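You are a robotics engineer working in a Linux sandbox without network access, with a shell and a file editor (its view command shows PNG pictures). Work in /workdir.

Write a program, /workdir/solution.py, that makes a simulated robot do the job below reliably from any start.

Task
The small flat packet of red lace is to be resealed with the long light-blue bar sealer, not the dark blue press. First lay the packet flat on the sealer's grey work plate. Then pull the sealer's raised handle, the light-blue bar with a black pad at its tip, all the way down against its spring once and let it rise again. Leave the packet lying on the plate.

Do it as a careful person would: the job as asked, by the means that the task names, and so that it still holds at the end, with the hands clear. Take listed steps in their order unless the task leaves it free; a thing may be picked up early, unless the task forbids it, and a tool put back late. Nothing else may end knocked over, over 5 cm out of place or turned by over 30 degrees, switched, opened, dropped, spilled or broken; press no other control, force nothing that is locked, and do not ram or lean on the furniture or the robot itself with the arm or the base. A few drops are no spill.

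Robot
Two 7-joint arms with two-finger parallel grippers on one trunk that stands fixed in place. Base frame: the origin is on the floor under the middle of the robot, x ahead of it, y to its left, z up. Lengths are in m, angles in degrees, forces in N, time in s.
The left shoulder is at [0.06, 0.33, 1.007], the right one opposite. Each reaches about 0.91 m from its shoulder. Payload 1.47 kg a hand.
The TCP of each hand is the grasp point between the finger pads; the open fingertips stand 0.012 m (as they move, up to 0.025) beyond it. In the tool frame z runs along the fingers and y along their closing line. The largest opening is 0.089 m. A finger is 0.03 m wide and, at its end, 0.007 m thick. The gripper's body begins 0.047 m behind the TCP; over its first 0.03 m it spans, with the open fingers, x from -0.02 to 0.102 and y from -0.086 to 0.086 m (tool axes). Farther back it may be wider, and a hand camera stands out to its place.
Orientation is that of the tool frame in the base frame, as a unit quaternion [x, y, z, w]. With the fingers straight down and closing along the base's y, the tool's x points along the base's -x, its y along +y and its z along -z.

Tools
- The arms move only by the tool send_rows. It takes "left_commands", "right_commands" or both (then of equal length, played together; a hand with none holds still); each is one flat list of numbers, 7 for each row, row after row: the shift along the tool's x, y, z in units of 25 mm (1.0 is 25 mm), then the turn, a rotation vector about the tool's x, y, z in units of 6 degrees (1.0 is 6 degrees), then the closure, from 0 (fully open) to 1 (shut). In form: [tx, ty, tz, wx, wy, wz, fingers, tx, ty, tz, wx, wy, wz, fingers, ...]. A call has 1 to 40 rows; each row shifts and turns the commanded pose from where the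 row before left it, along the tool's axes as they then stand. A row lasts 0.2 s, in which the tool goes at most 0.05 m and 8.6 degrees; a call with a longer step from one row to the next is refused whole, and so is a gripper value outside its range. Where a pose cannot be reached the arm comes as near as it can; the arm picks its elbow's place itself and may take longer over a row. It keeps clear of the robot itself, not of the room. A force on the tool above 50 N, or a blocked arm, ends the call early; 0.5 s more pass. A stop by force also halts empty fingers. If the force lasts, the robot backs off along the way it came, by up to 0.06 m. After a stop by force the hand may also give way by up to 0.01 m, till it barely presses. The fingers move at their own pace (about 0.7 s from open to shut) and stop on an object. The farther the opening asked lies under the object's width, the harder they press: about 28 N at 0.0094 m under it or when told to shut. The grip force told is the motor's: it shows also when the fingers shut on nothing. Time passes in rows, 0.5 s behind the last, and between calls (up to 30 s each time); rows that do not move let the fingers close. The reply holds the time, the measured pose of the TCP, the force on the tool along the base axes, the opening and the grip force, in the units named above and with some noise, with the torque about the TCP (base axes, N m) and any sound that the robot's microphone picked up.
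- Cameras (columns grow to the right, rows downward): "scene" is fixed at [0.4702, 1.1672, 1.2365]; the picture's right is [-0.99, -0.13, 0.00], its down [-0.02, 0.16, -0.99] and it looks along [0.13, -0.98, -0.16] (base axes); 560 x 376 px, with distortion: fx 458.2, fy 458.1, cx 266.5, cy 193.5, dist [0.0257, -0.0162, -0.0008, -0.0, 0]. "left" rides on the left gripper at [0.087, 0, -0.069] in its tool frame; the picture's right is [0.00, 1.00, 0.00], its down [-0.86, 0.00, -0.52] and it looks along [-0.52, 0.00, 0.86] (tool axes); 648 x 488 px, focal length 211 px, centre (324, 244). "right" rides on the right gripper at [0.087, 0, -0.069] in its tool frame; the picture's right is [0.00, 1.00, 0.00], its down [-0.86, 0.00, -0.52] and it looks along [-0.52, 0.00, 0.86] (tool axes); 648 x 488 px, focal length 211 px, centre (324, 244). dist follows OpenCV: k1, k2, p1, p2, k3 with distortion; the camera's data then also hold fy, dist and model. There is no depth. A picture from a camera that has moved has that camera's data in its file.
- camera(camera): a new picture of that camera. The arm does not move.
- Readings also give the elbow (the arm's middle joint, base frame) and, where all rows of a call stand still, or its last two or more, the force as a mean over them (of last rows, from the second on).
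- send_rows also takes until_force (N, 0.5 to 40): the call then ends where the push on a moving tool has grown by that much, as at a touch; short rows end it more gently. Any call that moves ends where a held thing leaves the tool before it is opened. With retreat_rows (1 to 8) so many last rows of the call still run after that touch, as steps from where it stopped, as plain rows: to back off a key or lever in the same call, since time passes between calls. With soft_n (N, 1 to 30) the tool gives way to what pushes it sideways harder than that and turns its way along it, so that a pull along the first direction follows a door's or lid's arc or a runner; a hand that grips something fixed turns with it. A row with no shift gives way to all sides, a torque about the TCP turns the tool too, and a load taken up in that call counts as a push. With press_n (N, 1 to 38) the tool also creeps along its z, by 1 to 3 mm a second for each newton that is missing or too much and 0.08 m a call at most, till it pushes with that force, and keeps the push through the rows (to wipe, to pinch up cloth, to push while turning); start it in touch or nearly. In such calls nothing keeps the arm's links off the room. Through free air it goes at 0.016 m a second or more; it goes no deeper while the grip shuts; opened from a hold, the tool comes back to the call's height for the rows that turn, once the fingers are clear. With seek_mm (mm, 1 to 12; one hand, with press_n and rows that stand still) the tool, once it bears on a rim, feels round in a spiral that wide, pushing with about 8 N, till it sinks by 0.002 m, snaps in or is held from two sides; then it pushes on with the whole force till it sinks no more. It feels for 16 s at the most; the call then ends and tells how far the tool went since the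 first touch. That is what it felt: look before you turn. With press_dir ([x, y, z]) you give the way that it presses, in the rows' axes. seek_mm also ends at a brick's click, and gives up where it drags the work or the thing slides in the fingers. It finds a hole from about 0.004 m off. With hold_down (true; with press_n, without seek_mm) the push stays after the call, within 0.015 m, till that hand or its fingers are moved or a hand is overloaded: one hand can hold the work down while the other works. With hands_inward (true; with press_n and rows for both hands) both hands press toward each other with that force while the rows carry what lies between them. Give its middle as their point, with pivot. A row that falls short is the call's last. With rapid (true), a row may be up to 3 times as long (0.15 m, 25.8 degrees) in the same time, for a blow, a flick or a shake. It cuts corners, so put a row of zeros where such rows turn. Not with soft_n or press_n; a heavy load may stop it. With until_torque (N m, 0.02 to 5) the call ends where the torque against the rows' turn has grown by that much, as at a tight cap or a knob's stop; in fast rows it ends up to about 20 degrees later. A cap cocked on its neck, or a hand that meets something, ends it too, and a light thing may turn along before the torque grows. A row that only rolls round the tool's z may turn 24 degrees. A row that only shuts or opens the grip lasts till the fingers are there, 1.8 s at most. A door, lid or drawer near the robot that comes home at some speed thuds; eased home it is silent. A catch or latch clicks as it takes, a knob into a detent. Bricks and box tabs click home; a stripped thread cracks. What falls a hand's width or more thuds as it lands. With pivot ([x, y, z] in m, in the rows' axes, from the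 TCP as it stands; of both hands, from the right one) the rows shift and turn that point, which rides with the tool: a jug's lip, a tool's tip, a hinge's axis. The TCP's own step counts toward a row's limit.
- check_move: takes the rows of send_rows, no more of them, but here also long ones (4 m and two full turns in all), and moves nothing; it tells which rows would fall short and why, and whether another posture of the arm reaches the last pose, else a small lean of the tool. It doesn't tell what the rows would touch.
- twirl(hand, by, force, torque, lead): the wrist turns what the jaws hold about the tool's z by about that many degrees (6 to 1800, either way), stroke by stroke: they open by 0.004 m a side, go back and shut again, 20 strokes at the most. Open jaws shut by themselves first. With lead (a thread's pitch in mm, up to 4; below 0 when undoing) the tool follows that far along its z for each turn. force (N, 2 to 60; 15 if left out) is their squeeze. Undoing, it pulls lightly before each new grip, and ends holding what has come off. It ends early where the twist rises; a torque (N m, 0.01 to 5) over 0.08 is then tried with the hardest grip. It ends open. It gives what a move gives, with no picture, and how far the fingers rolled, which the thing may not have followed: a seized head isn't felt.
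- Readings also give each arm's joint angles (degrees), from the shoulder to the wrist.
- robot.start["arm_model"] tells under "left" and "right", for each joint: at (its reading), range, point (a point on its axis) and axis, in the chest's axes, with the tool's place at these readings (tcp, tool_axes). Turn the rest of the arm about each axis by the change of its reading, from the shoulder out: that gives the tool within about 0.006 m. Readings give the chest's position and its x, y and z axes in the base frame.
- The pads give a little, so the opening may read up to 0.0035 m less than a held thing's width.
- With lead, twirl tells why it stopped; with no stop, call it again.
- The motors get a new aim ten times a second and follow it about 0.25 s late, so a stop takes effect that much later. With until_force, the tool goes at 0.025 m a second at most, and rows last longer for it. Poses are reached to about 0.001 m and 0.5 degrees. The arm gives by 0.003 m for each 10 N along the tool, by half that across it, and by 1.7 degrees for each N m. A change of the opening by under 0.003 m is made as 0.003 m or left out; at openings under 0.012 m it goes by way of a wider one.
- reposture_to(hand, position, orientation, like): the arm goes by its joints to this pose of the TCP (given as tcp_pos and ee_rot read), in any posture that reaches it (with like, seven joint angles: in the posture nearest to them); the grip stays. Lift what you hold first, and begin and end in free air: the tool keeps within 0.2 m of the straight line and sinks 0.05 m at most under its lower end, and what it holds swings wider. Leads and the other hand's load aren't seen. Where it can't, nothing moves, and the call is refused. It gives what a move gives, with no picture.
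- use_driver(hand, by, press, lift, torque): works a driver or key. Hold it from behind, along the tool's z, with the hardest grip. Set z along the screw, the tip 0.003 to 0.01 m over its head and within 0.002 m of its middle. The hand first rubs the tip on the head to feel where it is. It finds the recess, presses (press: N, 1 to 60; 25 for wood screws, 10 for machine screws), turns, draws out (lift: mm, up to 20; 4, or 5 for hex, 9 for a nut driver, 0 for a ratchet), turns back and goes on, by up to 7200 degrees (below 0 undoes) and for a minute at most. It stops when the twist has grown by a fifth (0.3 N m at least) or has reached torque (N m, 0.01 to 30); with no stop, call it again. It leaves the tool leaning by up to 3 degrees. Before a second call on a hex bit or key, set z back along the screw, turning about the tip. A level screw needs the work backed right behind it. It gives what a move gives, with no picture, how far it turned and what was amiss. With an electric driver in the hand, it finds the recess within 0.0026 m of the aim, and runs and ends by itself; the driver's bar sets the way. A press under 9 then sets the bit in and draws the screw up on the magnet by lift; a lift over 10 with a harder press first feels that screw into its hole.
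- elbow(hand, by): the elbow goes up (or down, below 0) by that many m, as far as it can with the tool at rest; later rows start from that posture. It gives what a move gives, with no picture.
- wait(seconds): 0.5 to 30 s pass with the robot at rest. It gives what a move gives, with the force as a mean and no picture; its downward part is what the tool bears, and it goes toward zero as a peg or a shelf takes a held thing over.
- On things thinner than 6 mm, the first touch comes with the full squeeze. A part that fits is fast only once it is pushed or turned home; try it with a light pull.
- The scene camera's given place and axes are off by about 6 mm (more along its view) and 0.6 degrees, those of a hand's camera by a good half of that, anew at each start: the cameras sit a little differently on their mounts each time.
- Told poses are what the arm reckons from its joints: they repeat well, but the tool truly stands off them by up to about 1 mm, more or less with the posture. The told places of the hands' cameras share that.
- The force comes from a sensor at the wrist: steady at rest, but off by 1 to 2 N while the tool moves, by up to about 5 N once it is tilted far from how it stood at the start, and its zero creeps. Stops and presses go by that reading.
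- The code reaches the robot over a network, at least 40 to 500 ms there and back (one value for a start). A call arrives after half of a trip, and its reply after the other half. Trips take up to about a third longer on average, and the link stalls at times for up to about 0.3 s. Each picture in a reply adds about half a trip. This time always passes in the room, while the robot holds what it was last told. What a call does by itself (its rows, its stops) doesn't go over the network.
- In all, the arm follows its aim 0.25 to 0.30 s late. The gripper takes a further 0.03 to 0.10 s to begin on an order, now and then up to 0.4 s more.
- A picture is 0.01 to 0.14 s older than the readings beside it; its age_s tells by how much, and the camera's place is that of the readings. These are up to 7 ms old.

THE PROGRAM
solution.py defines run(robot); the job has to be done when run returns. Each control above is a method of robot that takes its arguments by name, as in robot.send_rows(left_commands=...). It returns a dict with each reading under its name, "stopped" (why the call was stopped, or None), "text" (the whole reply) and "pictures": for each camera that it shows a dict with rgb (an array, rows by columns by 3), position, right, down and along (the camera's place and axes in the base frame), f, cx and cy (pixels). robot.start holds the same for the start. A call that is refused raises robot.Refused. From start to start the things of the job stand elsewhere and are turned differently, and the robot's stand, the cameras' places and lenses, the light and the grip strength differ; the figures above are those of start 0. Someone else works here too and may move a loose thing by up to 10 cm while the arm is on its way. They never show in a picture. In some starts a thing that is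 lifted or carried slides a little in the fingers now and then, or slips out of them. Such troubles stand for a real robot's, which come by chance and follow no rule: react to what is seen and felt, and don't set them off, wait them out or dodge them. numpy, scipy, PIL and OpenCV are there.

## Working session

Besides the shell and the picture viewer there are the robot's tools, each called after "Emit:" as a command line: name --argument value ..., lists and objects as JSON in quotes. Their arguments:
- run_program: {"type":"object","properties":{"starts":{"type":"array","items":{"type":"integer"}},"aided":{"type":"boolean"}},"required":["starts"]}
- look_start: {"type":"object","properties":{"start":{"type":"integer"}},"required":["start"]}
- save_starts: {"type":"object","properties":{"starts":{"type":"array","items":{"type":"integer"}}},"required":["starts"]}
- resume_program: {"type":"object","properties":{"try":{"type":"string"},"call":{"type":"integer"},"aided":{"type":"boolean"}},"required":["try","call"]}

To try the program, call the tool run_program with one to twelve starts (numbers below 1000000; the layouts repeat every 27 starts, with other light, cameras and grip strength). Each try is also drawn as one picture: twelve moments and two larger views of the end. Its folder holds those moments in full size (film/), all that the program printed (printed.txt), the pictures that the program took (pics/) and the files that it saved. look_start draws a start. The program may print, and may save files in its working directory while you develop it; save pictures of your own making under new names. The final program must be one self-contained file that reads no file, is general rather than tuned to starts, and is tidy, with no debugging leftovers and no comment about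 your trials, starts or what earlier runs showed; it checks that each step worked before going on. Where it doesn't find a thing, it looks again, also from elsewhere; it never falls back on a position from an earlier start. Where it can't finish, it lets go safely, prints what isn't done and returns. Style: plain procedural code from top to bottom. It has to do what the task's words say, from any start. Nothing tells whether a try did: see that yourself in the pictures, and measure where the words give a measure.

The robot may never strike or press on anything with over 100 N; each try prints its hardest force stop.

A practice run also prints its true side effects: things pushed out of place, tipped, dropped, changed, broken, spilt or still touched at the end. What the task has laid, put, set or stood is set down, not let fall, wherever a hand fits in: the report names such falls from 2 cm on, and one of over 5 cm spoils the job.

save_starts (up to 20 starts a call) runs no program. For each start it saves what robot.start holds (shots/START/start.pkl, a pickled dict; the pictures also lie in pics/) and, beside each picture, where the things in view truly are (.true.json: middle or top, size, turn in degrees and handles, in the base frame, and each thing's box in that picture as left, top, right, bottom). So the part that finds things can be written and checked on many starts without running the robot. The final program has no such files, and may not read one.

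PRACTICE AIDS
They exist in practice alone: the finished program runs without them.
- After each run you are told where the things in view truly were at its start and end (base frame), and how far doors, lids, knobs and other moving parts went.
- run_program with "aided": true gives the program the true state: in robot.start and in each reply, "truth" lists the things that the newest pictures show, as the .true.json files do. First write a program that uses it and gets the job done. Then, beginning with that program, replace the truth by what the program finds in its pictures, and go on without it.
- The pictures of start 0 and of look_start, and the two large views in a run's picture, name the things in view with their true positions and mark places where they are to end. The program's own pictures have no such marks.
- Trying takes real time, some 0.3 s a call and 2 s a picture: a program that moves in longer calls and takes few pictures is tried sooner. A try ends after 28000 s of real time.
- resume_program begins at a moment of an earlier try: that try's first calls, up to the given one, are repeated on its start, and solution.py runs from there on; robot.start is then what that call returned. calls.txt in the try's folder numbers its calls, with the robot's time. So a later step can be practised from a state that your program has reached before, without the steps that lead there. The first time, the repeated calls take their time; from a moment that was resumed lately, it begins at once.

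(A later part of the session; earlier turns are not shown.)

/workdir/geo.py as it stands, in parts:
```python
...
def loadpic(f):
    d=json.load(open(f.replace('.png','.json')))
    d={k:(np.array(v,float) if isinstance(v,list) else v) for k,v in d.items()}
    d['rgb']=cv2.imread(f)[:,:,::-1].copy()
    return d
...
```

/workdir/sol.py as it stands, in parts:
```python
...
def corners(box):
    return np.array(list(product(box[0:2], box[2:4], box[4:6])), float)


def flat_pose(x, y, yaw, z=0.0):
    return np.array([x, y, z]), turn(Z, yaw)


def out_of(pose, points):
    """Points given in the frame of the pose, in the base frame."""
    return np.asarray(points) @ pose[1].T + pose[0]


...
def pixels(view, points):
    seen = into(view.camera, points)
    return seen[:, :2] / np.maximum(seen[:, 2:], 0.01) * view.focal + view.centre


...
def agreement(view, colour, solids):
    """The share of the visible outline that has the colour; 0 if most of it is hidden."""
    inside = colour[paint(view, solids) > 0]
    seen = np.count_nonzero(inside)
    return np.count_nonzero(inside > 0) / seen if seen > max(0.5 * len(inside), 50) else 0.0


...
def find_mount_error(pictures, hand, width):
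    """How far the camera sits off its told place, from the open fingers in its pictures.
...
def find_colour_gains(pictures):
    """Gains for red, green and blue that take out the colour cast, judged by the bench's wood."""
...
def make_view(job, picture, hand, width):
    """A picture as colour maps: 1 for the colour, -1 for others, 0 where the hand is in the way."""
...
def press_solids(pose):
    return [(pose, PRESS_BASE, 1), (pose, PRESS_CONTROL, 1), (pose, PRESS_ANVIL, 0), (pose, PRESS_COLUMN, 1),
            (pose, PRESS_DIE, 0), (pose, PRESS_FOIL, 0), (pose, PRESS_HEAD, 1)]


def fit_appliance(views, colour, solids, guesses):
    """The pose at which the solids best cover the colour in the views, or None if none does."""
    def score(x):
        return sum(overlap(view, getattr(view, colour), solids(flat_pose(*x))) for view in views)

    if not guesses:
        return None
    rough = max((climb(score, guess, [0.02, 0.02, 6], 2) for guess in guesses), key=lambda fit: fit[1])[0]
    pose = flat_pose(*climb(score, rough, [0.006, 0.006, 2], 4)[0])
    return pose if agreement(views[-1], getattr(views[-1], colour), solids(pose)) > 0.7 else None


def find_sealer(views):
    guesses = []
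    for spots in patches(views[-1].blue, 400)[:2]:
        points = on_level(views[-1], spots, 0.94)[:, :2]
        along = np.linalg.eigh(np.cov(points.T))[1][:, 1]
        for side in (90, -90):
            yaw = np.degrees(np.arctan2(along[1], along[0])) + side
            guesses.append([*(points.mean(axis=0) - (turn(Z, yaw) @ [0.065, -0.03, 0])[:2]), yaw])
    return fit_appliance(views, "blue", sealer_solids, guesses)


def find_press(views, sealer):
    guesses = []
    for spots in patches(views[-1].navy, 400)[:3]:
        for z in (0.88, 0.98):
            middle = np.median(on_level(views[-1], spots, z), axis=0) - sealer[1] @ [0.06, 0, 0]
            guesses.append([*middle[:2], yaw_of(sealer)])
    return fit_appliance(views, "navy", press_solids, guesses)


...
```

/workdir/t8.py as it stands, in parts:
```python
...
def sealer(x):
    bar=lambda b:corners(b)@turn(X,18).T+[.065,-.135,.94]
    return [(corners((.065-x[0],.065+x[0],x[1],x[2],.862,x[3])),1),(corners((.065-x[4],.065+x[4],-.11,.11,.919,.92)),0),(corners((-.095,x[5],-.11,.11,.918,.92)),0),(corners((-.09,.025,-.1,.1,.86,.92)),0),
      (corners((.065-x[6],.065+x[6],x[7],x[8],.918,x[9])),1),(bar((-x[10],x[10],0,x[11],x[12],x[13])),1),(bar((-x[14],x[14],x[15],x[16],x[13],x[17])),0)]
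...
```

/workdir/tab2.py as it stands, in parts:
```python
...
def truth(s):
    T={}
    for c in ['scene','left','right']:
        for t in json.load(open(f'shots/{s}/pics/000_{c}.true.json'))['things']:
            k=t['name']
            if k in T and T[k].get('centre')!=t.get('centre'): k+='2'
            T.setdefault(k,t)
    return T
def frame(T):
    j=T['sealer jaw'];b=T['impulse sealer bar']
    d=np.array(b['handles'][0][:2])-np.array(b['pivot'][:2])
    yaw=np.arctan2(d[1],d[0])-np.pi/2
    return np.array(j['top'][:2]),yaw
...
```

```bash
cd /workdir && cat dbg.txt && cat tab2.py geo.py m.py t9.py
```

```text
# ======== debug wrapper
import time as _time
_G=globals(); _S={}
def _truth(r):
    for t in r.get('truth') or []:
        _S.setdefault('T',{})[t['name']]=t
def _wrap(name,show):
    f=_G[name]
    def g(*a,**k):
        t=_time.process_time(); r=f(*a,**k)
        try: print('  %s[%.1fs]'%(name,_time.process_time()-t),show(r,*a))
        except Exception as e: print('  %s ?'%name,repr(e))
        return r
    _G[name]=g
def _frame():
    T=_S['T'];j=T['sealer jaw'];b=T['impulse sealer bar']
    if 'F' not in _S:
        d=np.array(b['handles'][0][:2])-np.array(b['pivot'][:2]);_S['F']=flat_pose(*j['top'][:2],np.degrees(np.arctan2(d[1],d[0]))-90)
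    return _S['F']
def _r(x,n=3): return np.round(x,n).tolist()
def _pk(r,job,view):
    s='None' if r is None else 'at %s yaw %.0f'%(_r(into(job.sealer,r[0])),wrapped(yaw_of(r)-yaw_of(job.sealer),180))
    if 'T' in _S:
        t=_S['T']['lace pack']
        if r is None or t['tilt']>2: s+=' TRUE %s tilt %s yaw %s'%(_r(into(job.sealer,t['centre'])),t['tilt'],t['yaw'])
        if r is not None: s+=' err %s %.1f'%(_r((r[0]-t['centre']+[0,0,.0055])*1000,0),wrapped(yaw_of(r)-t['yaw']-90,180))
    return s
def _ap(r,off):
    if r is None or 'T' not in _S: return r and (_r(r[0]),round(yaw_of(r),1))
    F=_frame();return 'err %s %.1f'%(_r((into(F,r[0])-[0,off,0])*1000,1),yaw_of(r)-yaw_of(F))
def _plan(r,job,*a):
    if r is None: return None
    A=job.sealer[1].T@r[1][1]
    return 'yaw %.0f lean %.0f roll %.0f'%(yaw_of((0,A)),np.degrees(np.arcsin(A[2,0])),np.degrees(np.arcsin(-A[2,1]))),[_r(into(job.sealer,p[0])) for p in r[1:]]
_wrap('find_packet',_pk);_wrap('find_sealer',lambda r,*a:_ap(r,0));_wrap('find_press',lambda r,*a:_ap(r,-.415))
_wrap('find_mount_error',lambda r,*a:_r(r*1000,1));_wrap('plan_carry',_plan);_wrap('plan_slide',_plan)
for _n in ('travel','in_reach','pull_handle','handle_is_up','carry'): _wrap(_n,lambda r,*a:r)
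class _Robot:
    def __init__(s,r): s._r=r;s.start=r.start;s.Refused=r.Refused;_truth(r.start)
    def __getattr__(s,n):
        f=getattr(s._r,n)
        def g(**k):
            r=f(**k);_truth(r)
            if n=='check_move' and 'short' in r['text']: print('   check:',r['text'][:200])
            if 'left_tcp_pos' in r and n!='check_move':
                b=_S.get('T',{}).get('impulse sealer bar',{}).get('now')
                print('t %.1f %s n=%d %s p %s F %s w %.4f g %.0f q %s'%(r['t'],n,len(k.get('left_commands',[]))//7,[x for x in k if 'force' in x or x=='press_n'] or '',r['left_tcp_pos'],r['left_ft_force'],r['left_width'],r['left_gripper_force'],[int(x) for x in r['left_joint angles']]),('bar %s'%b if b else ''),('STOP '+r['stopped'][:110]) if r['stopped'] else '',[l for l in r['text'].split('\n') if 'sound' in l or 'heard' in l] or '')
            return r
        return g
_run=run
def run(robot):
    import sys,io,contextlib
    with open('log.txt','w') as f, contextlib.redirect_stdout(f):
        _run(_Robot(robot))
    L=open('log.txt').read().split('\n');print('\n'.join(L[-3:]))
import json,glob,pickle,numpy as np
def truth(s):
    T={}
    for c in ['scene','left','right']:
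        for t in json.load(open(f'shots/{s}/pics/000_{c}.true.json'))['things']:
            k=t['name']
            if k in T and T[k].get('centre')!=t.get('centre'): k+='2'
            T.setdefault(k,t)
    return T
def frame(T):
    j=T['sealer jaw'];b=T['impulse sealer bar']
    d=np.array(b['handles'][0][:2])-np.array(b['pivot'][:2])
    yaw=np.arctan2(d[1],d[0])-np.pi/2
    return np.array(j['top'][:2]),yaw
if __name__=='__main__':
  allT={}
  for s in range(27):
    T=truth(s);o,yaw=frame(T)
    R=np.array([[np.cos(yaw),-np.sin(yaw)],[np.sin(yaw),np.cos(yaw)]])
    f=lambda p:np.round(np.r_[R.T@(np.array(p[:2])-o),p[2]],3)
    p=T['lace pack']
    print(s,'o',o,'yaw %.1f'%np.degrees(yaw),'pack',f(p['centre']),'%.0f'%(p['yaw']-np.degrees(yaw)),'robot',f([0.06,0.33,1.007]))
    for k,t in T.items():
        if k=='lace pack':continue
        for kk in ['centre','pivot','top']:
            if kk in t: allT.setdefault((k,kk,str(t.get('size'))),[]).append(f(t[kk]))
        if 'handles' in t: allT.setdefault((k,'h',''),[]).append(f(t['handles'][0]))
  for k,v in allT.items(): print(k,len(v),np.round(np.median(v,0),4),np.round(np.std(v,0),4))
import json,numpy as np,cv2,pickle
from tab2 import truth,frame
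def loadpic(f):
    d=json.load(open(f.replace('.png','.json')))
    d={k:(np.array(v,float) if isinstance(v,list) else v) for k,v in d.items()}
    d['rgb']=cv2.imread(f)[:,:,::-1].copy()
    return d
def fr(s):
    o,yaw=frame(truth(s%27))
    R=np.array([[np.cos(yaw),-np.sin(yaw),0],[np.sin(yaw),np.cos(yaw),0],[0,0,1]])
    return np.r_[o,0],R
def local(pic,s):
    o,R=fr(s);p=dict(pic)
    p['position']=R.T@(pic['position']-o)
    for k in('right','down','along'):p[k]=R.T@pic[k]
    return p
def proj(p,X):
    X=np.atleast_2d(X)-p['position'];z=X@p['along'];x=X@p['right']/z;y=X@p['down']/z
    if 'dist' in p:
        k1,k2,p1,p2,k3=p['dist'];r=x*x+y*y;g=1+k1*r+k2*r*r+k3*r**3
        x,y=x*g+2*p1*x*y+p2*(r+2*x*x),y*g+p1*(r+2*y*y)+2*p2*x*y
    return np.c_[p['cx']+p['f']*x,p['cy']+p.get('fy',p['f'])*y],z
def ray(p,px):
    K=np.array([[p['f'],0,p['cx']],[0,p.get('fy',p['f']),p['cy']],[0,0,1]])
    x,y=cv2.undistortPoints(np.array([[px]],float),K,p.get('dist',np.zeros(5)))[0,0]
    d=p['along']+x*p['right']+y*p['down'];return d/np.linalg.norm(d)
def hit(p,px,val,ax=2):
    d=ray(p,px);return np.round(p['position']+d*(val-p['position'][ax])/d[ax],4)
def tri(obs):
    A=np.zeros((3,3));b=np.zeros(3)
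    for p,px in obs:
        d=ray(p,px);M=np.eye(3)-np.outer(d,d);A+=M;b+=M@p['position']
    return np.round(np.linalg.solve(A,b),4)
def boxedges(lo,hi):
    c=np.array([[x,y,z] for x in(lo[0],hi[0]) for y in(lo[1],hi[1]) for z in(lo[2],hi[2])],float)
    return [(c[i],c[j]) for i in range(8) for j in range(i+1,8) if bin(i^j).count('1')==1]
def draw(p,edges,crop,k,grid=False):
    x0,y0,x1,y1=crop
    im=cv2.resize(p['rgb'][y0:y1,x0:x1,::-1],None,fx=k,fy=k,interpolation=cv2.INTER_CUBIC)
    for a,b in edges:
        q,z=proj(p,np.linspace(a,b,12))
        q=(q[z>0.02]-[x0,y0])*k
        if len(q)>1 and np.abs(q).max()<1e5: cv2.polylines(im,[np.int32(q*16)],False,(0,255,0),1,cv2.LINE_AA,4)
    if grid:
        for x in range((x0+19)//20*20,x1,20): cv2.putText(im,str(x),(int((x-x0)*k)-10,12),0,.4,(0,255,255),1);cv2.line(im,(int((x-x0)*k),14),(int((x-x0)*k),22),(0,255,255))
        for y in range((y0+19)//20*20,y1,20): cv2.putText(im,str(y),(10,int((y-y0)*k)+4),0,.4,(0,255,255),1);cv2.line(im,(0,int((y-y0)*k)),(8,int((y-y0)*k)),(0,255,255))
    return im
import sys,cv2,numpy as np
out=sys.argv[1];cols=int(sys.argv[2]);ims=[]
for f in sys.argv[3:]:
    im=cv2.imread(f);c=np.zeros((488,648,3),np.uint8);h,w=im.shape[:2]
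    if h>488 or w>648:
        k=min(488/h,648/w);im=cv2.resize(im,None,fx=k,fy=k);h,w=im.shape[:2]
    c[:h,:w]=im;cv2.putText(c,'/'.join(f.split('/')[-3::2])[-34:],(5,20),0,.6,(0,255,255),2);ims.append(c)
while len(ims)%cols:ims.append(ims[0]*0)
cv2.imwrite(out,np.vstack([np.hstack(ims[i:i+cols]) for i in range(0,len(ims),cols)]))
import sol,pickle,numpy as np,time
from sol import *
from tab2 import truth,frame
E=[]
for s in range(67):
    st=pickle.load(open(f'shots/{s}/start.pkl','rb'));job=SimpleNamespace(reply=st);p=st['pictures']['left']
    t=time.time()
    job.mount_error=find_mount_error([p],hand_pose(job),st['left_width']);job.gains=find_colour_gains([p])
    v=make_view(job,p,hand_pose(job),st['left_width']);job.sealer=find_sealer([v])
    T=truth(s);o,y=frame(T);F=flat_pose(*o,np.degrees(y))
    if job.sealer is None: print(s,'no sealer');continue
    k=find_packet(job,v);pr=find_press([v],job.sealer);tk=T['lace pack']
    e=np.r_[into(F,job.sealer[0])[:2]*1000,yaw_of(job.sealer)-np.degrees(y)];E.append(e)
    print(s,np.round(job.mount_error*1000,1),np.round(e,1),'press',pr and (np.round((into(F,pr[0])[:2]+[0,.415])*1000),round(yaw_of(pr)-np.degrees(y))),'pk',k and (np.round((k[0]-tk['centre'])[:2]*1000),round(wrapped(yaw_of(k)-tk['yaw']-90,180))),'%.1fs'%(time.time()-t))
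print(np.mean(E,0),np.std(E,0))
```

```bash
cd /workdir && sed -n 366,470p sol.py
```

```text
def feel(job, pose, force=3):
    """Goes slowly toward the pose; says whether the hand touched something on the way."""
    return not move(job, [pose], job.width, step=0.005, rest=0, until_force=force)


def set_fingers(job, width):
    move(job, [job.aim], width, rest=0)


def wrist_of(pose):
    """About where the wrist joint is, with the elbow up."""
    behind = out_of(pose, [0, 0, -0.247])
    inward = np.cross(pose[1][:, 2], np.cross((SHOULDER - behind) * [1, 1, 0], pose[1][:, 2]))
    return behind + 0.076 * inward / np.linalg.norm(inward)


def hand_balls(boxes):
    """Points all over the boxes and the hand, then balls along the wrist: rows of x, y, z, radius."""
    balls = []
    for box in boxes + HAND:
        grid = [np.linspace(a, b, 2 + int(abs(b - a) / 0.025)) for a, b in zip(box[0::2], box[1::2])]
        balls += product(*grid, [0.0])
    return np.array(balls + [(0, 0, z, 0.048) for z in (-0.17, -0.21, -0.25)])


def list_obstacles(sealer, press):
    """The appliances, wall and shelf as arrays: middles, axes, half sizes and heights."""
    solids = [(pose, box) for pose, box, _ in sealer_solids(sealer)] + [(sealer, box) for box in WALL]
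    if press is not None:
        solids += [(pose, box) for pose, box, _ in press_solids(press)] + [(press, box) for box in PRESS_METAL]
    return (np.array([out_of(pose, corners(box).mean(axis=0)) for pose, box in solids]),
            np.array([pose[1] for pose, _ in solids]),
            np.array([np.ptp(corners(box), axis=0) / 2 for _, box in solids]),
            np.array([out_of(pose, corners(box))[:, 2].max() for pose, box in solids]))


def room(job, way, balls, above=BENCH):
    """The least distance on the way between the hand and the obstacles that rise over a height."""
    poses = [way[0]] + steps_along(way[0], way[1:], 0.025, 15)
    points = np.concatenate([out_of(pose, balls[:, :3]) for pose in poses] + [[wrist_of(pose) for pose in poses]])
    radii = np.r_[np.tile(balls[:, 3], len(poses)), np.full(len(poses), 0.08)]
    least = np.inf
    for middle, axes, half, top in zip(*job.obstacles):
        if top > above + 0.002:
            beyond = np.maximum(np.abs((points - middle) @ axes) - half, 0)
            least = min(least, (np.sqrt(np.einsum("ij,ij->i", beyond, beyond)) - radii).min())
    return least


def within_span(way):
    return all(0.15 < np.linalg.norm(wrist_of(pose) - SHOULDER) < 0.642 for pose in way)


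def in_reach(job, way):
    rows = rows_through(job.aim, steps_along(job.aim, way, 0.3, 60), job.width)
    return "fall short" not in job.robot.check_move(left_commands=rows)["text"]


def route(job, goal):
    """The shortest way to the goal that has room enough, else the roomiest; and its room."""
    balls = hand_balls(finger_boxes(job.width))
    up, over = ((np.r_[place[:2], max(place[2], 1.07)], axes) for place, axes in (job.aim, goal))
    before = out_of(job.sealer, [-0.13, into(job.sealer, goal[0])[1], over[0][2]]), goal[1]
    ways = [[goal], [over, goal], [up, over, goal], [before, goal], [up, before, goal], [up, before, over, goal]]
    rooms = [min(room(job, [job.aim] + way, balls), AMPLE_ROOM) if within_span(way[:-1]) else -1 for way in ways]
    best = int(np.argmax(np.round(rooms, 3)))
    return ways[best], rooms[best]


def travel(job, goal):
    """Takes the empty hand to the goal through free air; says whether it is there."""
    way, clear = route(job, goal)
    if clear < LEAST_ROOM / 2 or not move(job, way, job.width, step=0.025 if clear >= AMPLE_ROOM else 0.012):
        return False
    arrived = np.linalg.norm(hand_pose(job)[0] - goal[0]) < 0.006
    if not arrived:
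        job.aim = hand_pose(job)
    return arrived


def choose(job, options, room_of):
    """The best plan among (cost, plan) that has room and is in reach; a plan is a list of poses."""
    rated = []
    for cost, plan in sorted(options, key=lambda option: option[0]):
        if within_span(plan):
            clear = room_of(plan)
            if clear >= LEAST_ROOM:
                rated.append((cost + 5000 * max(AMPLE_ROOM - clear, 0), plan))
            if sum(rating <= cost for rating, _ in rated) >= 6:
                break
    for _, plan in sorted(rated, key=lambda option: option[0])[:15]:
        way, clear = route(job, plan[0])
        if clear >= LEAST_ROOM / 2 and in_reach(job, way + plan[1:]):
            return plan
    return None


# ---------------------------------------------------------------- finding the appliances

def lookout(job, x, y, z, lean=30):
    """A pose for looking down, at a place in the sealer's frame."""
    return out_of(job.sealer, [x, y, z]), hand_axes(yaw_of(job.sealer), lean)
```

Emit:
run_program --starts '[22]' --aided true

```text
start 22: the program ran to its end; ended at 17 s after 12 calls; force stops 0; side effects: none; picture: runs/010_start22/film.png
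truly, at the start (base frame, m): lace pack middle [0.297, 0.236, 0.865], turned 97.0 degrees; sealer jaw top [0.468, 0.51, 0.92], turned -87.0 degrees; impulse sealer bar middle [0.532, 0.532, 0.99], turned to -0.0 degrees (shut 0.0, open 18.0); hot foil press lever middle [0.528, 0.097, 1.234], turned to -0.0 degrees (shut 0.0, open 62.0); hot foil press ram middle [0.5, 0.096, 1.0], slid to -0.0 (shut -0.002, open 0.058); leather tag middle [0.318, 0.046, 0.862], turned -77.0 degrees; leather tag middle [0.313, 0.136, 0.862], turned -82.0 degrees; hot foil press power switch middle [0.546, -0.009, 0.937], slid to 0.0 (shut 0.0, open 0.016); taped kraft box middle [0.257, 0.443, 0.875], turned -83.0 degrees; embossing folder middle [0.378, -0.271, 0.909], turned to -0.0 degrees (shut 0.0, open 80.0); embossing roller sliding bed middle [0.385, -0.271, 0.897], slid to 0.0 (shut 0.0, open 0.285)
truly, at the end (base frame, m): lace pack middle [0.297, 0.236, 0.865], turned 97.0 degrees; sealer jaw top [0.468, 0.51, 0.92], turned -87.0 degrees; impulse sealer bar middle [0.532, 0.532, 0.99], turned to -0.0 degrees (shut 0.0, open 18.0); taped kraft box middle [0.257, 0.443, 0.875], turned -83.0 degrees; impulse sealer timer dial middle [0.491, 0.361, 0.9], turned to 0.0 degrees (shut 0.0, open 120.0); taped kraft box middle [0.25, 0.568, 0.875], turned -79.0 degrees; impulse sealer middle [0.474, 0.495, 0.912], turned -87.0 degrees; embossing folder middle [0.378, -0.271, 0.909], turned to -0.0 degrees (shut 0.0, open 80.0); embossing roller sliding bed middle [0.385, -0.271, 0.897], slid to 0.0 (shut 0.0, open 0.285); embossing roller crank middle [0.533, -0.423, 1.003], turned to 0.0 degrees (shut 0.0, open 360.0); rubber stamp middle [0.243, 0.703, 0.899], turned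 -97.0 degrees; embossing roller roller middle [0.525, -0.264, 0.936], turned to 0.0 degrees (shut 0.0, open 360.0); hot foil press ram middle [0.5, 0.096, 1.0], slid to -0.0 (shut -0.002, open 0.058); leather tag middle [0.313, 0.136, 0.862], turned -82.0 degrees; hot foil press lever middle [0.528, 0.097, 1.234], turned to -0.0 degrees (shut 0.0, open 62.0); impulse sealer cord middle [0.69, 0.48, 0.882]
truly, parts that move: impulse sealer bar turns from 0 (shut) to 18 (open) degrees: -0 at the start, -0 to -0 on the way, -0 at the end; hot foil press lever turns from 0 (shut) to 62 (open) degrees: -0 at the start, -0 to -0 on the way, -0 at the end; hot foil press ram slides from -2 (shut) to 58 (open) mm: -0 at the start, -0 to -0 on the way, -0 at the end; hot foil press power switch slides from 0 (shut) to 16 (open) mm: 0 at the start, 0 to 0 on the way, 0 at the end; embossing folder turns from 0 (shut) to 80 (open) degrees: -0 at the start, -0 to -0 on the way, -0 at the end; embossing roller sliding bed slides from 0 (shut) to 285 (open) mm: 0 at the start, 0 to 0 on the way, 0 at the end; embossing roller crank turns from 0 (shut) to 360 (open) degrees: 0 at the start, 0 to 0 on the way, 0 at the end; embossing roller roller turns from 0 (shut) to 360 (open) degrees: 0 at the start, 0 to 0 on the way, 0 at the end
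  travel[0.0s] True
t 17.4 send_rows n=1  p [0.3422, 0.4444, 1.1194] F [0.0, 0.0, 0.3] w 0.0888 g 0 q [-4, -59, -15, 145, -7, 64, -11]
```

```bash
cd /workdir && cat runs/010_start22/log.txt; ls runs/010_start22/pics; sed -n 336,366p sol.py
```

```text
t 3.0 send_rows n=0  p [0.2772, 0.3717, 1.3059] F [0.1, 0.1, -0.1] w 0.0888 g 0 q [-67, -33, 22, 80, 16, 129, 142]   
t 6.7 reposture_to n=0  p [0.3096, 0.36, 1.2003] F [0.1, 0.1, 0.0] w 0.0888 g 0 q [0, -58, -4, 128, -2, 84, -3]   
t 7.7 send_rows n=2  p [0.3105, 0.3602, 1.2003] F [0.0, 0.0, 0.0] w 0.0888 g 0 q [0, -57, -4, 128, -2, 84, -3]   
  find_mount_error[0.0s] [0.0, 0.2, -1.0]
  find_sealer[0.0s] err [1.3, 1.3, 0.0] -0.5
t 9.6 send_rows n=5  p [0.3497, 0.2954, 1.1597] F [-0.2, 0.0, 0.2] w 0.0888 g 0 q [0, -58, 5, 139, 1, 69, 6]   
  travel[0.0s] True
  find_sealer[0.1s] err [1.7, 2.8, 0.0] -0.6
  find_press[0.1s] None
t 11.6 send_rows n=4  p [0.3479, 0.3371, 1.2196] F [-0.1, -0.1, 0.1] w 0.0888 g 0 q [0, -54, 0, 127, 0, 76, 1]   
  travel[0.0s] True
  find_sealer[0.1s] err [2.0, 0.1, 0.0] -0.1
  find_press[0.1s] None
t 13.8 send_rows n=6  p [0.3534, 0.2635, 1.1198] F [0.0, -0.1, 0.2] w 0.0888 g 0 q [0, -59, 11, 145, 3, 64, 11]   
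  travel[0.0s] True
  find_sealer[0.1s] err [1.0, 1.2, 0.0] -0.3
  find_press[0.1s] None
Not done: laying the packet on the plate and pulling the handle down and letting it rise (the press, which the arm has to keep clear of, is nowhere to be seen).
t 16.6 send_rows n=9  p [0.3422, 0.4444, 1.1194] F [0.0, -0.1, 0.2] w 0.0888 g 0 q [-4, -59, -15, 145, -7, 64, -11]   
  travel[0.0s] True
t 17.4 send_rows n=1  p [0.3422, 0.4444, 1.1194] F [0.0, 0.0, 0.3] w 0.0888 g 0 q [-4, -59, -15, 145, -7, 64, -11]   
000_left.json
000_left.png
000_right.json
000_right.png
000_scene.json
000_scene.png
005_left.json
005_left.png
007_left.json
007_left.png
009_left.json
009_left.png
012_left.json
012_left.png
    return best


# ---------------------------------------------------------------- moving

def hand_pose(job, hand="left"):
    return np.array(job.reply[hand + "_tcp_pos"]), Rotation.from_quat(job.reply[hand + "_ee_rot"]).as_matrix()


def rows_through(start, poses, width):
    rows = []
    for place, axes in poses:
        spin = Rotation.from_matrix(start[1].T @ axes).as_rotvec(degrees=True)
        rows += [*into(start, place) / 0.025, *spin / 6, 1 - width / WIDE]
        start = place, axes
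    return [float(number) for number in rows]


def move(job, way, width, step=0.025, rest=1, **options):
    """Takes the hand through the poses of the way; says whether it got there without a stop."""
    poses = steps_along(job.aim, way, step, min(8.0, 300 * step)) + [way[-1]] * rest
    for first in range(0, len(poses), 40):
        part = poses[first:first + 40]
        job.reply = job.robot.send_rows(left_commands=rows_through(job.aim, part, width), **options)
        job.aim, job.width = part[-1], width
        if job.reply["stopped"]:
            job.aim = hand_pose(job)
            return False
    return True
```

```bash
cd /workdir && cat > vw.py <<'EOF'
import sol,json,cv2,numpy as np,glob,sys
from sol import *
from geo import loadpic
from tab2 import truth,frame
def views(run,s):
    fs=sorted(glob.glob(f'{run}/pics/*_left.png'));P=[loadpic(f) for f in fs]
    job=SimpleNamespace(mount_error=np.zeros(3),gains=find_colour_gains(P[:2]))
    V=[]
    for p in P:
        A=np.c_[p['right'],p['down'],p['along']]
        C=np.c_[[0,1,0],[-0.8572,0,-0.515],[-0.515,0,0.8572]]
        R=A@C.T;hand=(p['position']-R@[0.087,0,-0.069],R)
        if not V: pass
        V.append((p,hand))
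    job.mount_error=find_mount_error(P[:2],V[1][1],0.0888)
    o,y=frame(truth(s%27));job.sealer=flat_pose(*o,np.degrees(y))
    return job,[make_view(job,p,h,0.0888) for p,h in V],P
def outline(im,v,solids,k=1):
    for pose,box,val in solids:
        h=cv2.convexHull(np.int32(np.round(16*k*(pixels(v,out_of(pose,corners(box)))+.5-.5/k))))
        cv2.polylines(im,[h],True,(0,255,0) if val else (0,255,255),1,cv2.LINE_AA,4)
EOF
cat > t10.py <<'EOF'
from vw import *
job,V,P=views('runs/010_start22',22)
press=(out_of(job.sealer,[0,-.415,0]),job.sealer[1])
ims=[]
for i in (0,2,3):
    v=V[i];im=P[i]['rgb'][:,:,::-1].copy();outline(im,v,press_solids(press))
    m=cv2.cvtColor(np.uint8((v.navy+1)*127),cv2.COLOR_GRAY2BGR);outline(m,v,press_solids(press))
    ims.append(np.hstack([im,m]));print(agreement(v,v.navy,press_solids(press)))
cv2.imwrite('view/a.png',np.vstack(ims))
EOF
python3 t10.py
```

```text
0.7041719342604298
0.5981760397954954
0.6481418804575916
```

View /workdir/view/a.png

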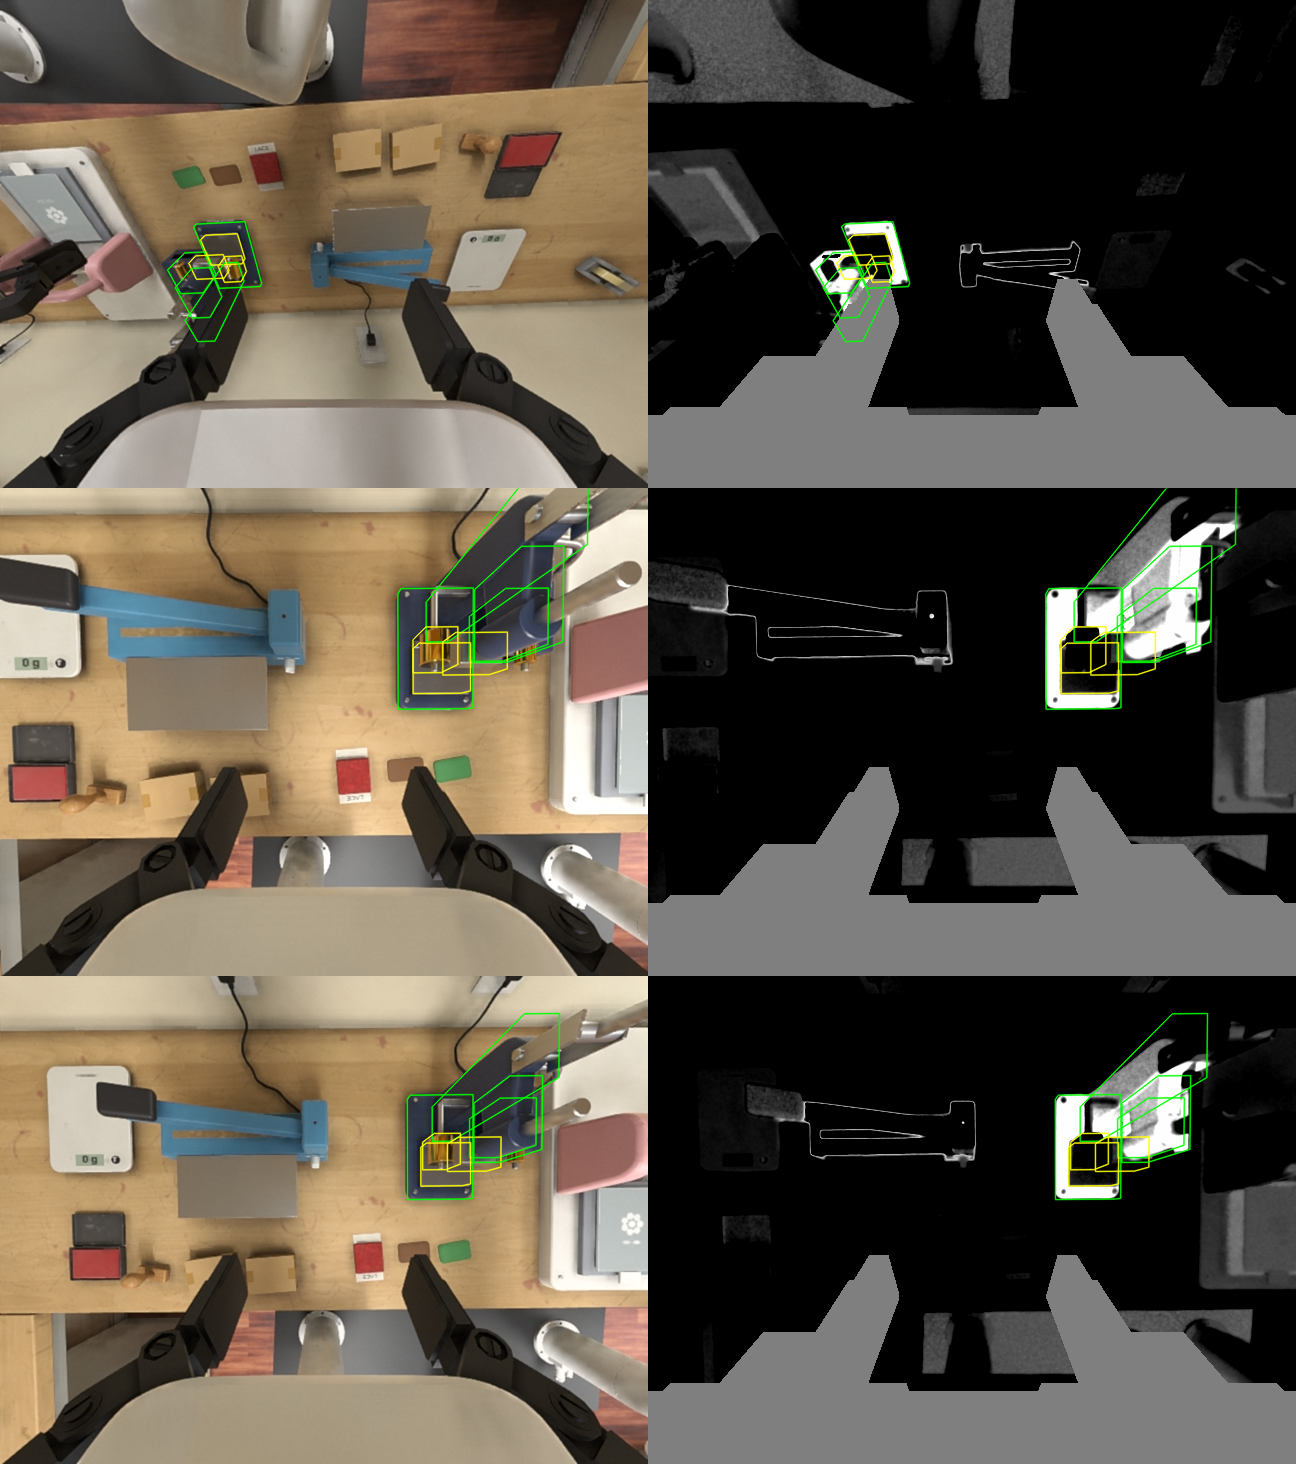

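```bash
cd /workdir && python3 - <<'EOF'
s=open('sol.py').read()
s=s.replace('def fit_appliance(views, colour, solids, guesses):','def fit_appliance(views, colour, solids, guesses, share):')
s=s.replace('solids(pose)) > 0.7 else None','solids(pose)) > share else None')
s=s.replace('"blue", sealer_solids, guesses)','"blue", sealer_solids, guesses, 0.7)').replace('"navy", press_solids, guesses)','"navy", press_solids, guesses, 0.45)')
open('sol.py','w').write(s)
EOF
cat sol.py dbg.txt > solution.py
```

```text
(no output)
```

Emit:
run_program --starts '[22]' --aided true

```text
start 22: the program ran to its end; ended at 211 s after 151 calls; force stops 0; side effects: none; picture: runs/011_start22/film.png
truly, at the start (base frame, m): lace pack middle [0.297, 0.236, 0.865], turned 97.0 degrees; sealer jaw top [0.468, 0.51, 0.92], turned -87.0 degrees; impulse sealer bar middle [0.532, 0.532, 0.99], turned to -0.0 degrees (shut 0.0, open 18.0); hot foil press lever middle [0.528, 0.097, 1.234], turned to -0.0 degrees (shut 0.0, open 62.0); hot foil press ram middle [0.5, 0.096, 1.0], slid to -0.0 (shut -0.002, open 0.058); leather tag middle [0.318, 0.046, 0.862], turned -77.0 degrees; leather tag middle [0.313, 0.136, 0.862], turned -82.0 degrees; hot foil press power switch middle [0.546, -0.009, 0.937], slid to 0.0 (shut 0.0, open 0.016); taped kraft box middle [0.257, 0.443, 0.875], turned -83.0 degrees; embossing folder middle [0.378, -0.271, 0.909], turned to -0.0 degrees (shut 0.0, open 80.0); embossing roller sliding bed middle [0.385, -0.271, 0.897], slid to 0.0 (shut 0.0, open 0.285)
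truly, at the end (base frame, m): lace pack middle [0.299, 0.24, 0.865], turned 98.0 degrees; sealer jaw top [0.468, 0.51, 0.92], turned -87.0 degrees; impulse sealer bar middle [0.532, 0.532, 0.99], turned to -0.0 degrees (shut 0.0, open 18.0); taped kraft box middle [0.257, 0.443, 0.875], turned -83.0 degrees; impulse sealer timer dial middle [0.491, 0.361, 0.9], turned to 0.0 degrees (shut 0.0, open 120.0); taped kraft box middle [0.25, 0.568, 0.875], turned -79.0 degrees; impulse sealer middle [0.474, 0.495, 0.912], turned -87.0 degrees; embossing folder middle [0.378, -0.271, 0.909], turned to -0.0 degrees (shut 0.0, open 80.0); embossing roller sliding bed middle [0.385, -0.271, 0.897], slid to 0.0 (shut 0.0, open 0.285); embossing roller crank middle [0.533, -0.423, 1.003], turned to 0.0 degrees (shut 0.0, open 360.0); rubber stamp middle [0.243, 0.703, 0.899], turned -97.0 degrees; embossing roller roller middle [0.525, -0.264, 0.936], turned to 0.0 degrees (shut 0.0, open 360.0); hot foil press ram middle [0.5, 0.096, 1.0], slid to -0.0 (shut -0.002, open 0.058); leather tag middle [0.313, 0.136, 0.862], turned -82.0 degrees; hot foil press lever middle [0.528, 0.097, 1.234], turned to -0.0 degrees (shut 0.0, open 62.0); impulse sealer cord middle [0.69, 0.48, 0.882]
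truly, parts that move: impulse sealer bar turns from 0 (shut) to 18 (open) degrees: -0 at the start, -0 to -0 on the way, -0 at the end; hot foil press lever turns from 0 (shut) to 62 (open) degrees: -0 at the start, -0 to -0 on the way, -0 at the end; hot foil press ram slides from -2 (shut) to 58 (open) mm: -0 at the start, -0 to -0 on the way, -0 at the end; hot foil press power switch slides from 0 (shut) to 16 (open) mm: 0 at the start, 0 to 0 on the way, 0 at the end; embossing folder turns from 0 (shut) to 80 (open) degrees: -0 at the start, -0 to -0 on the way, -0 at the end; embossing roller sliding bed slides from 0 (shut) to 285 (open) mm: 0 at the start, 0 to 0 on the way, 0 at the end; embossing roller crank turns from 0 (shut) to 360 (open) degrees: 0 at the start, 0 to 0 on the way, 0 at the end; embossing roller roller turns from 0 (shut) to 360 (open) degrees: 0 at the start, 0 to 0 on the way, 0 at the end
  travel[0.0s] True
t 210.8 send_rows n=1  p [0.3422, 0.4463, 1.123] F [0.1, 0.1, -0.1] w 0.0888 g 0 q [9, -63, -22, 143, -19, 67, -1]
```

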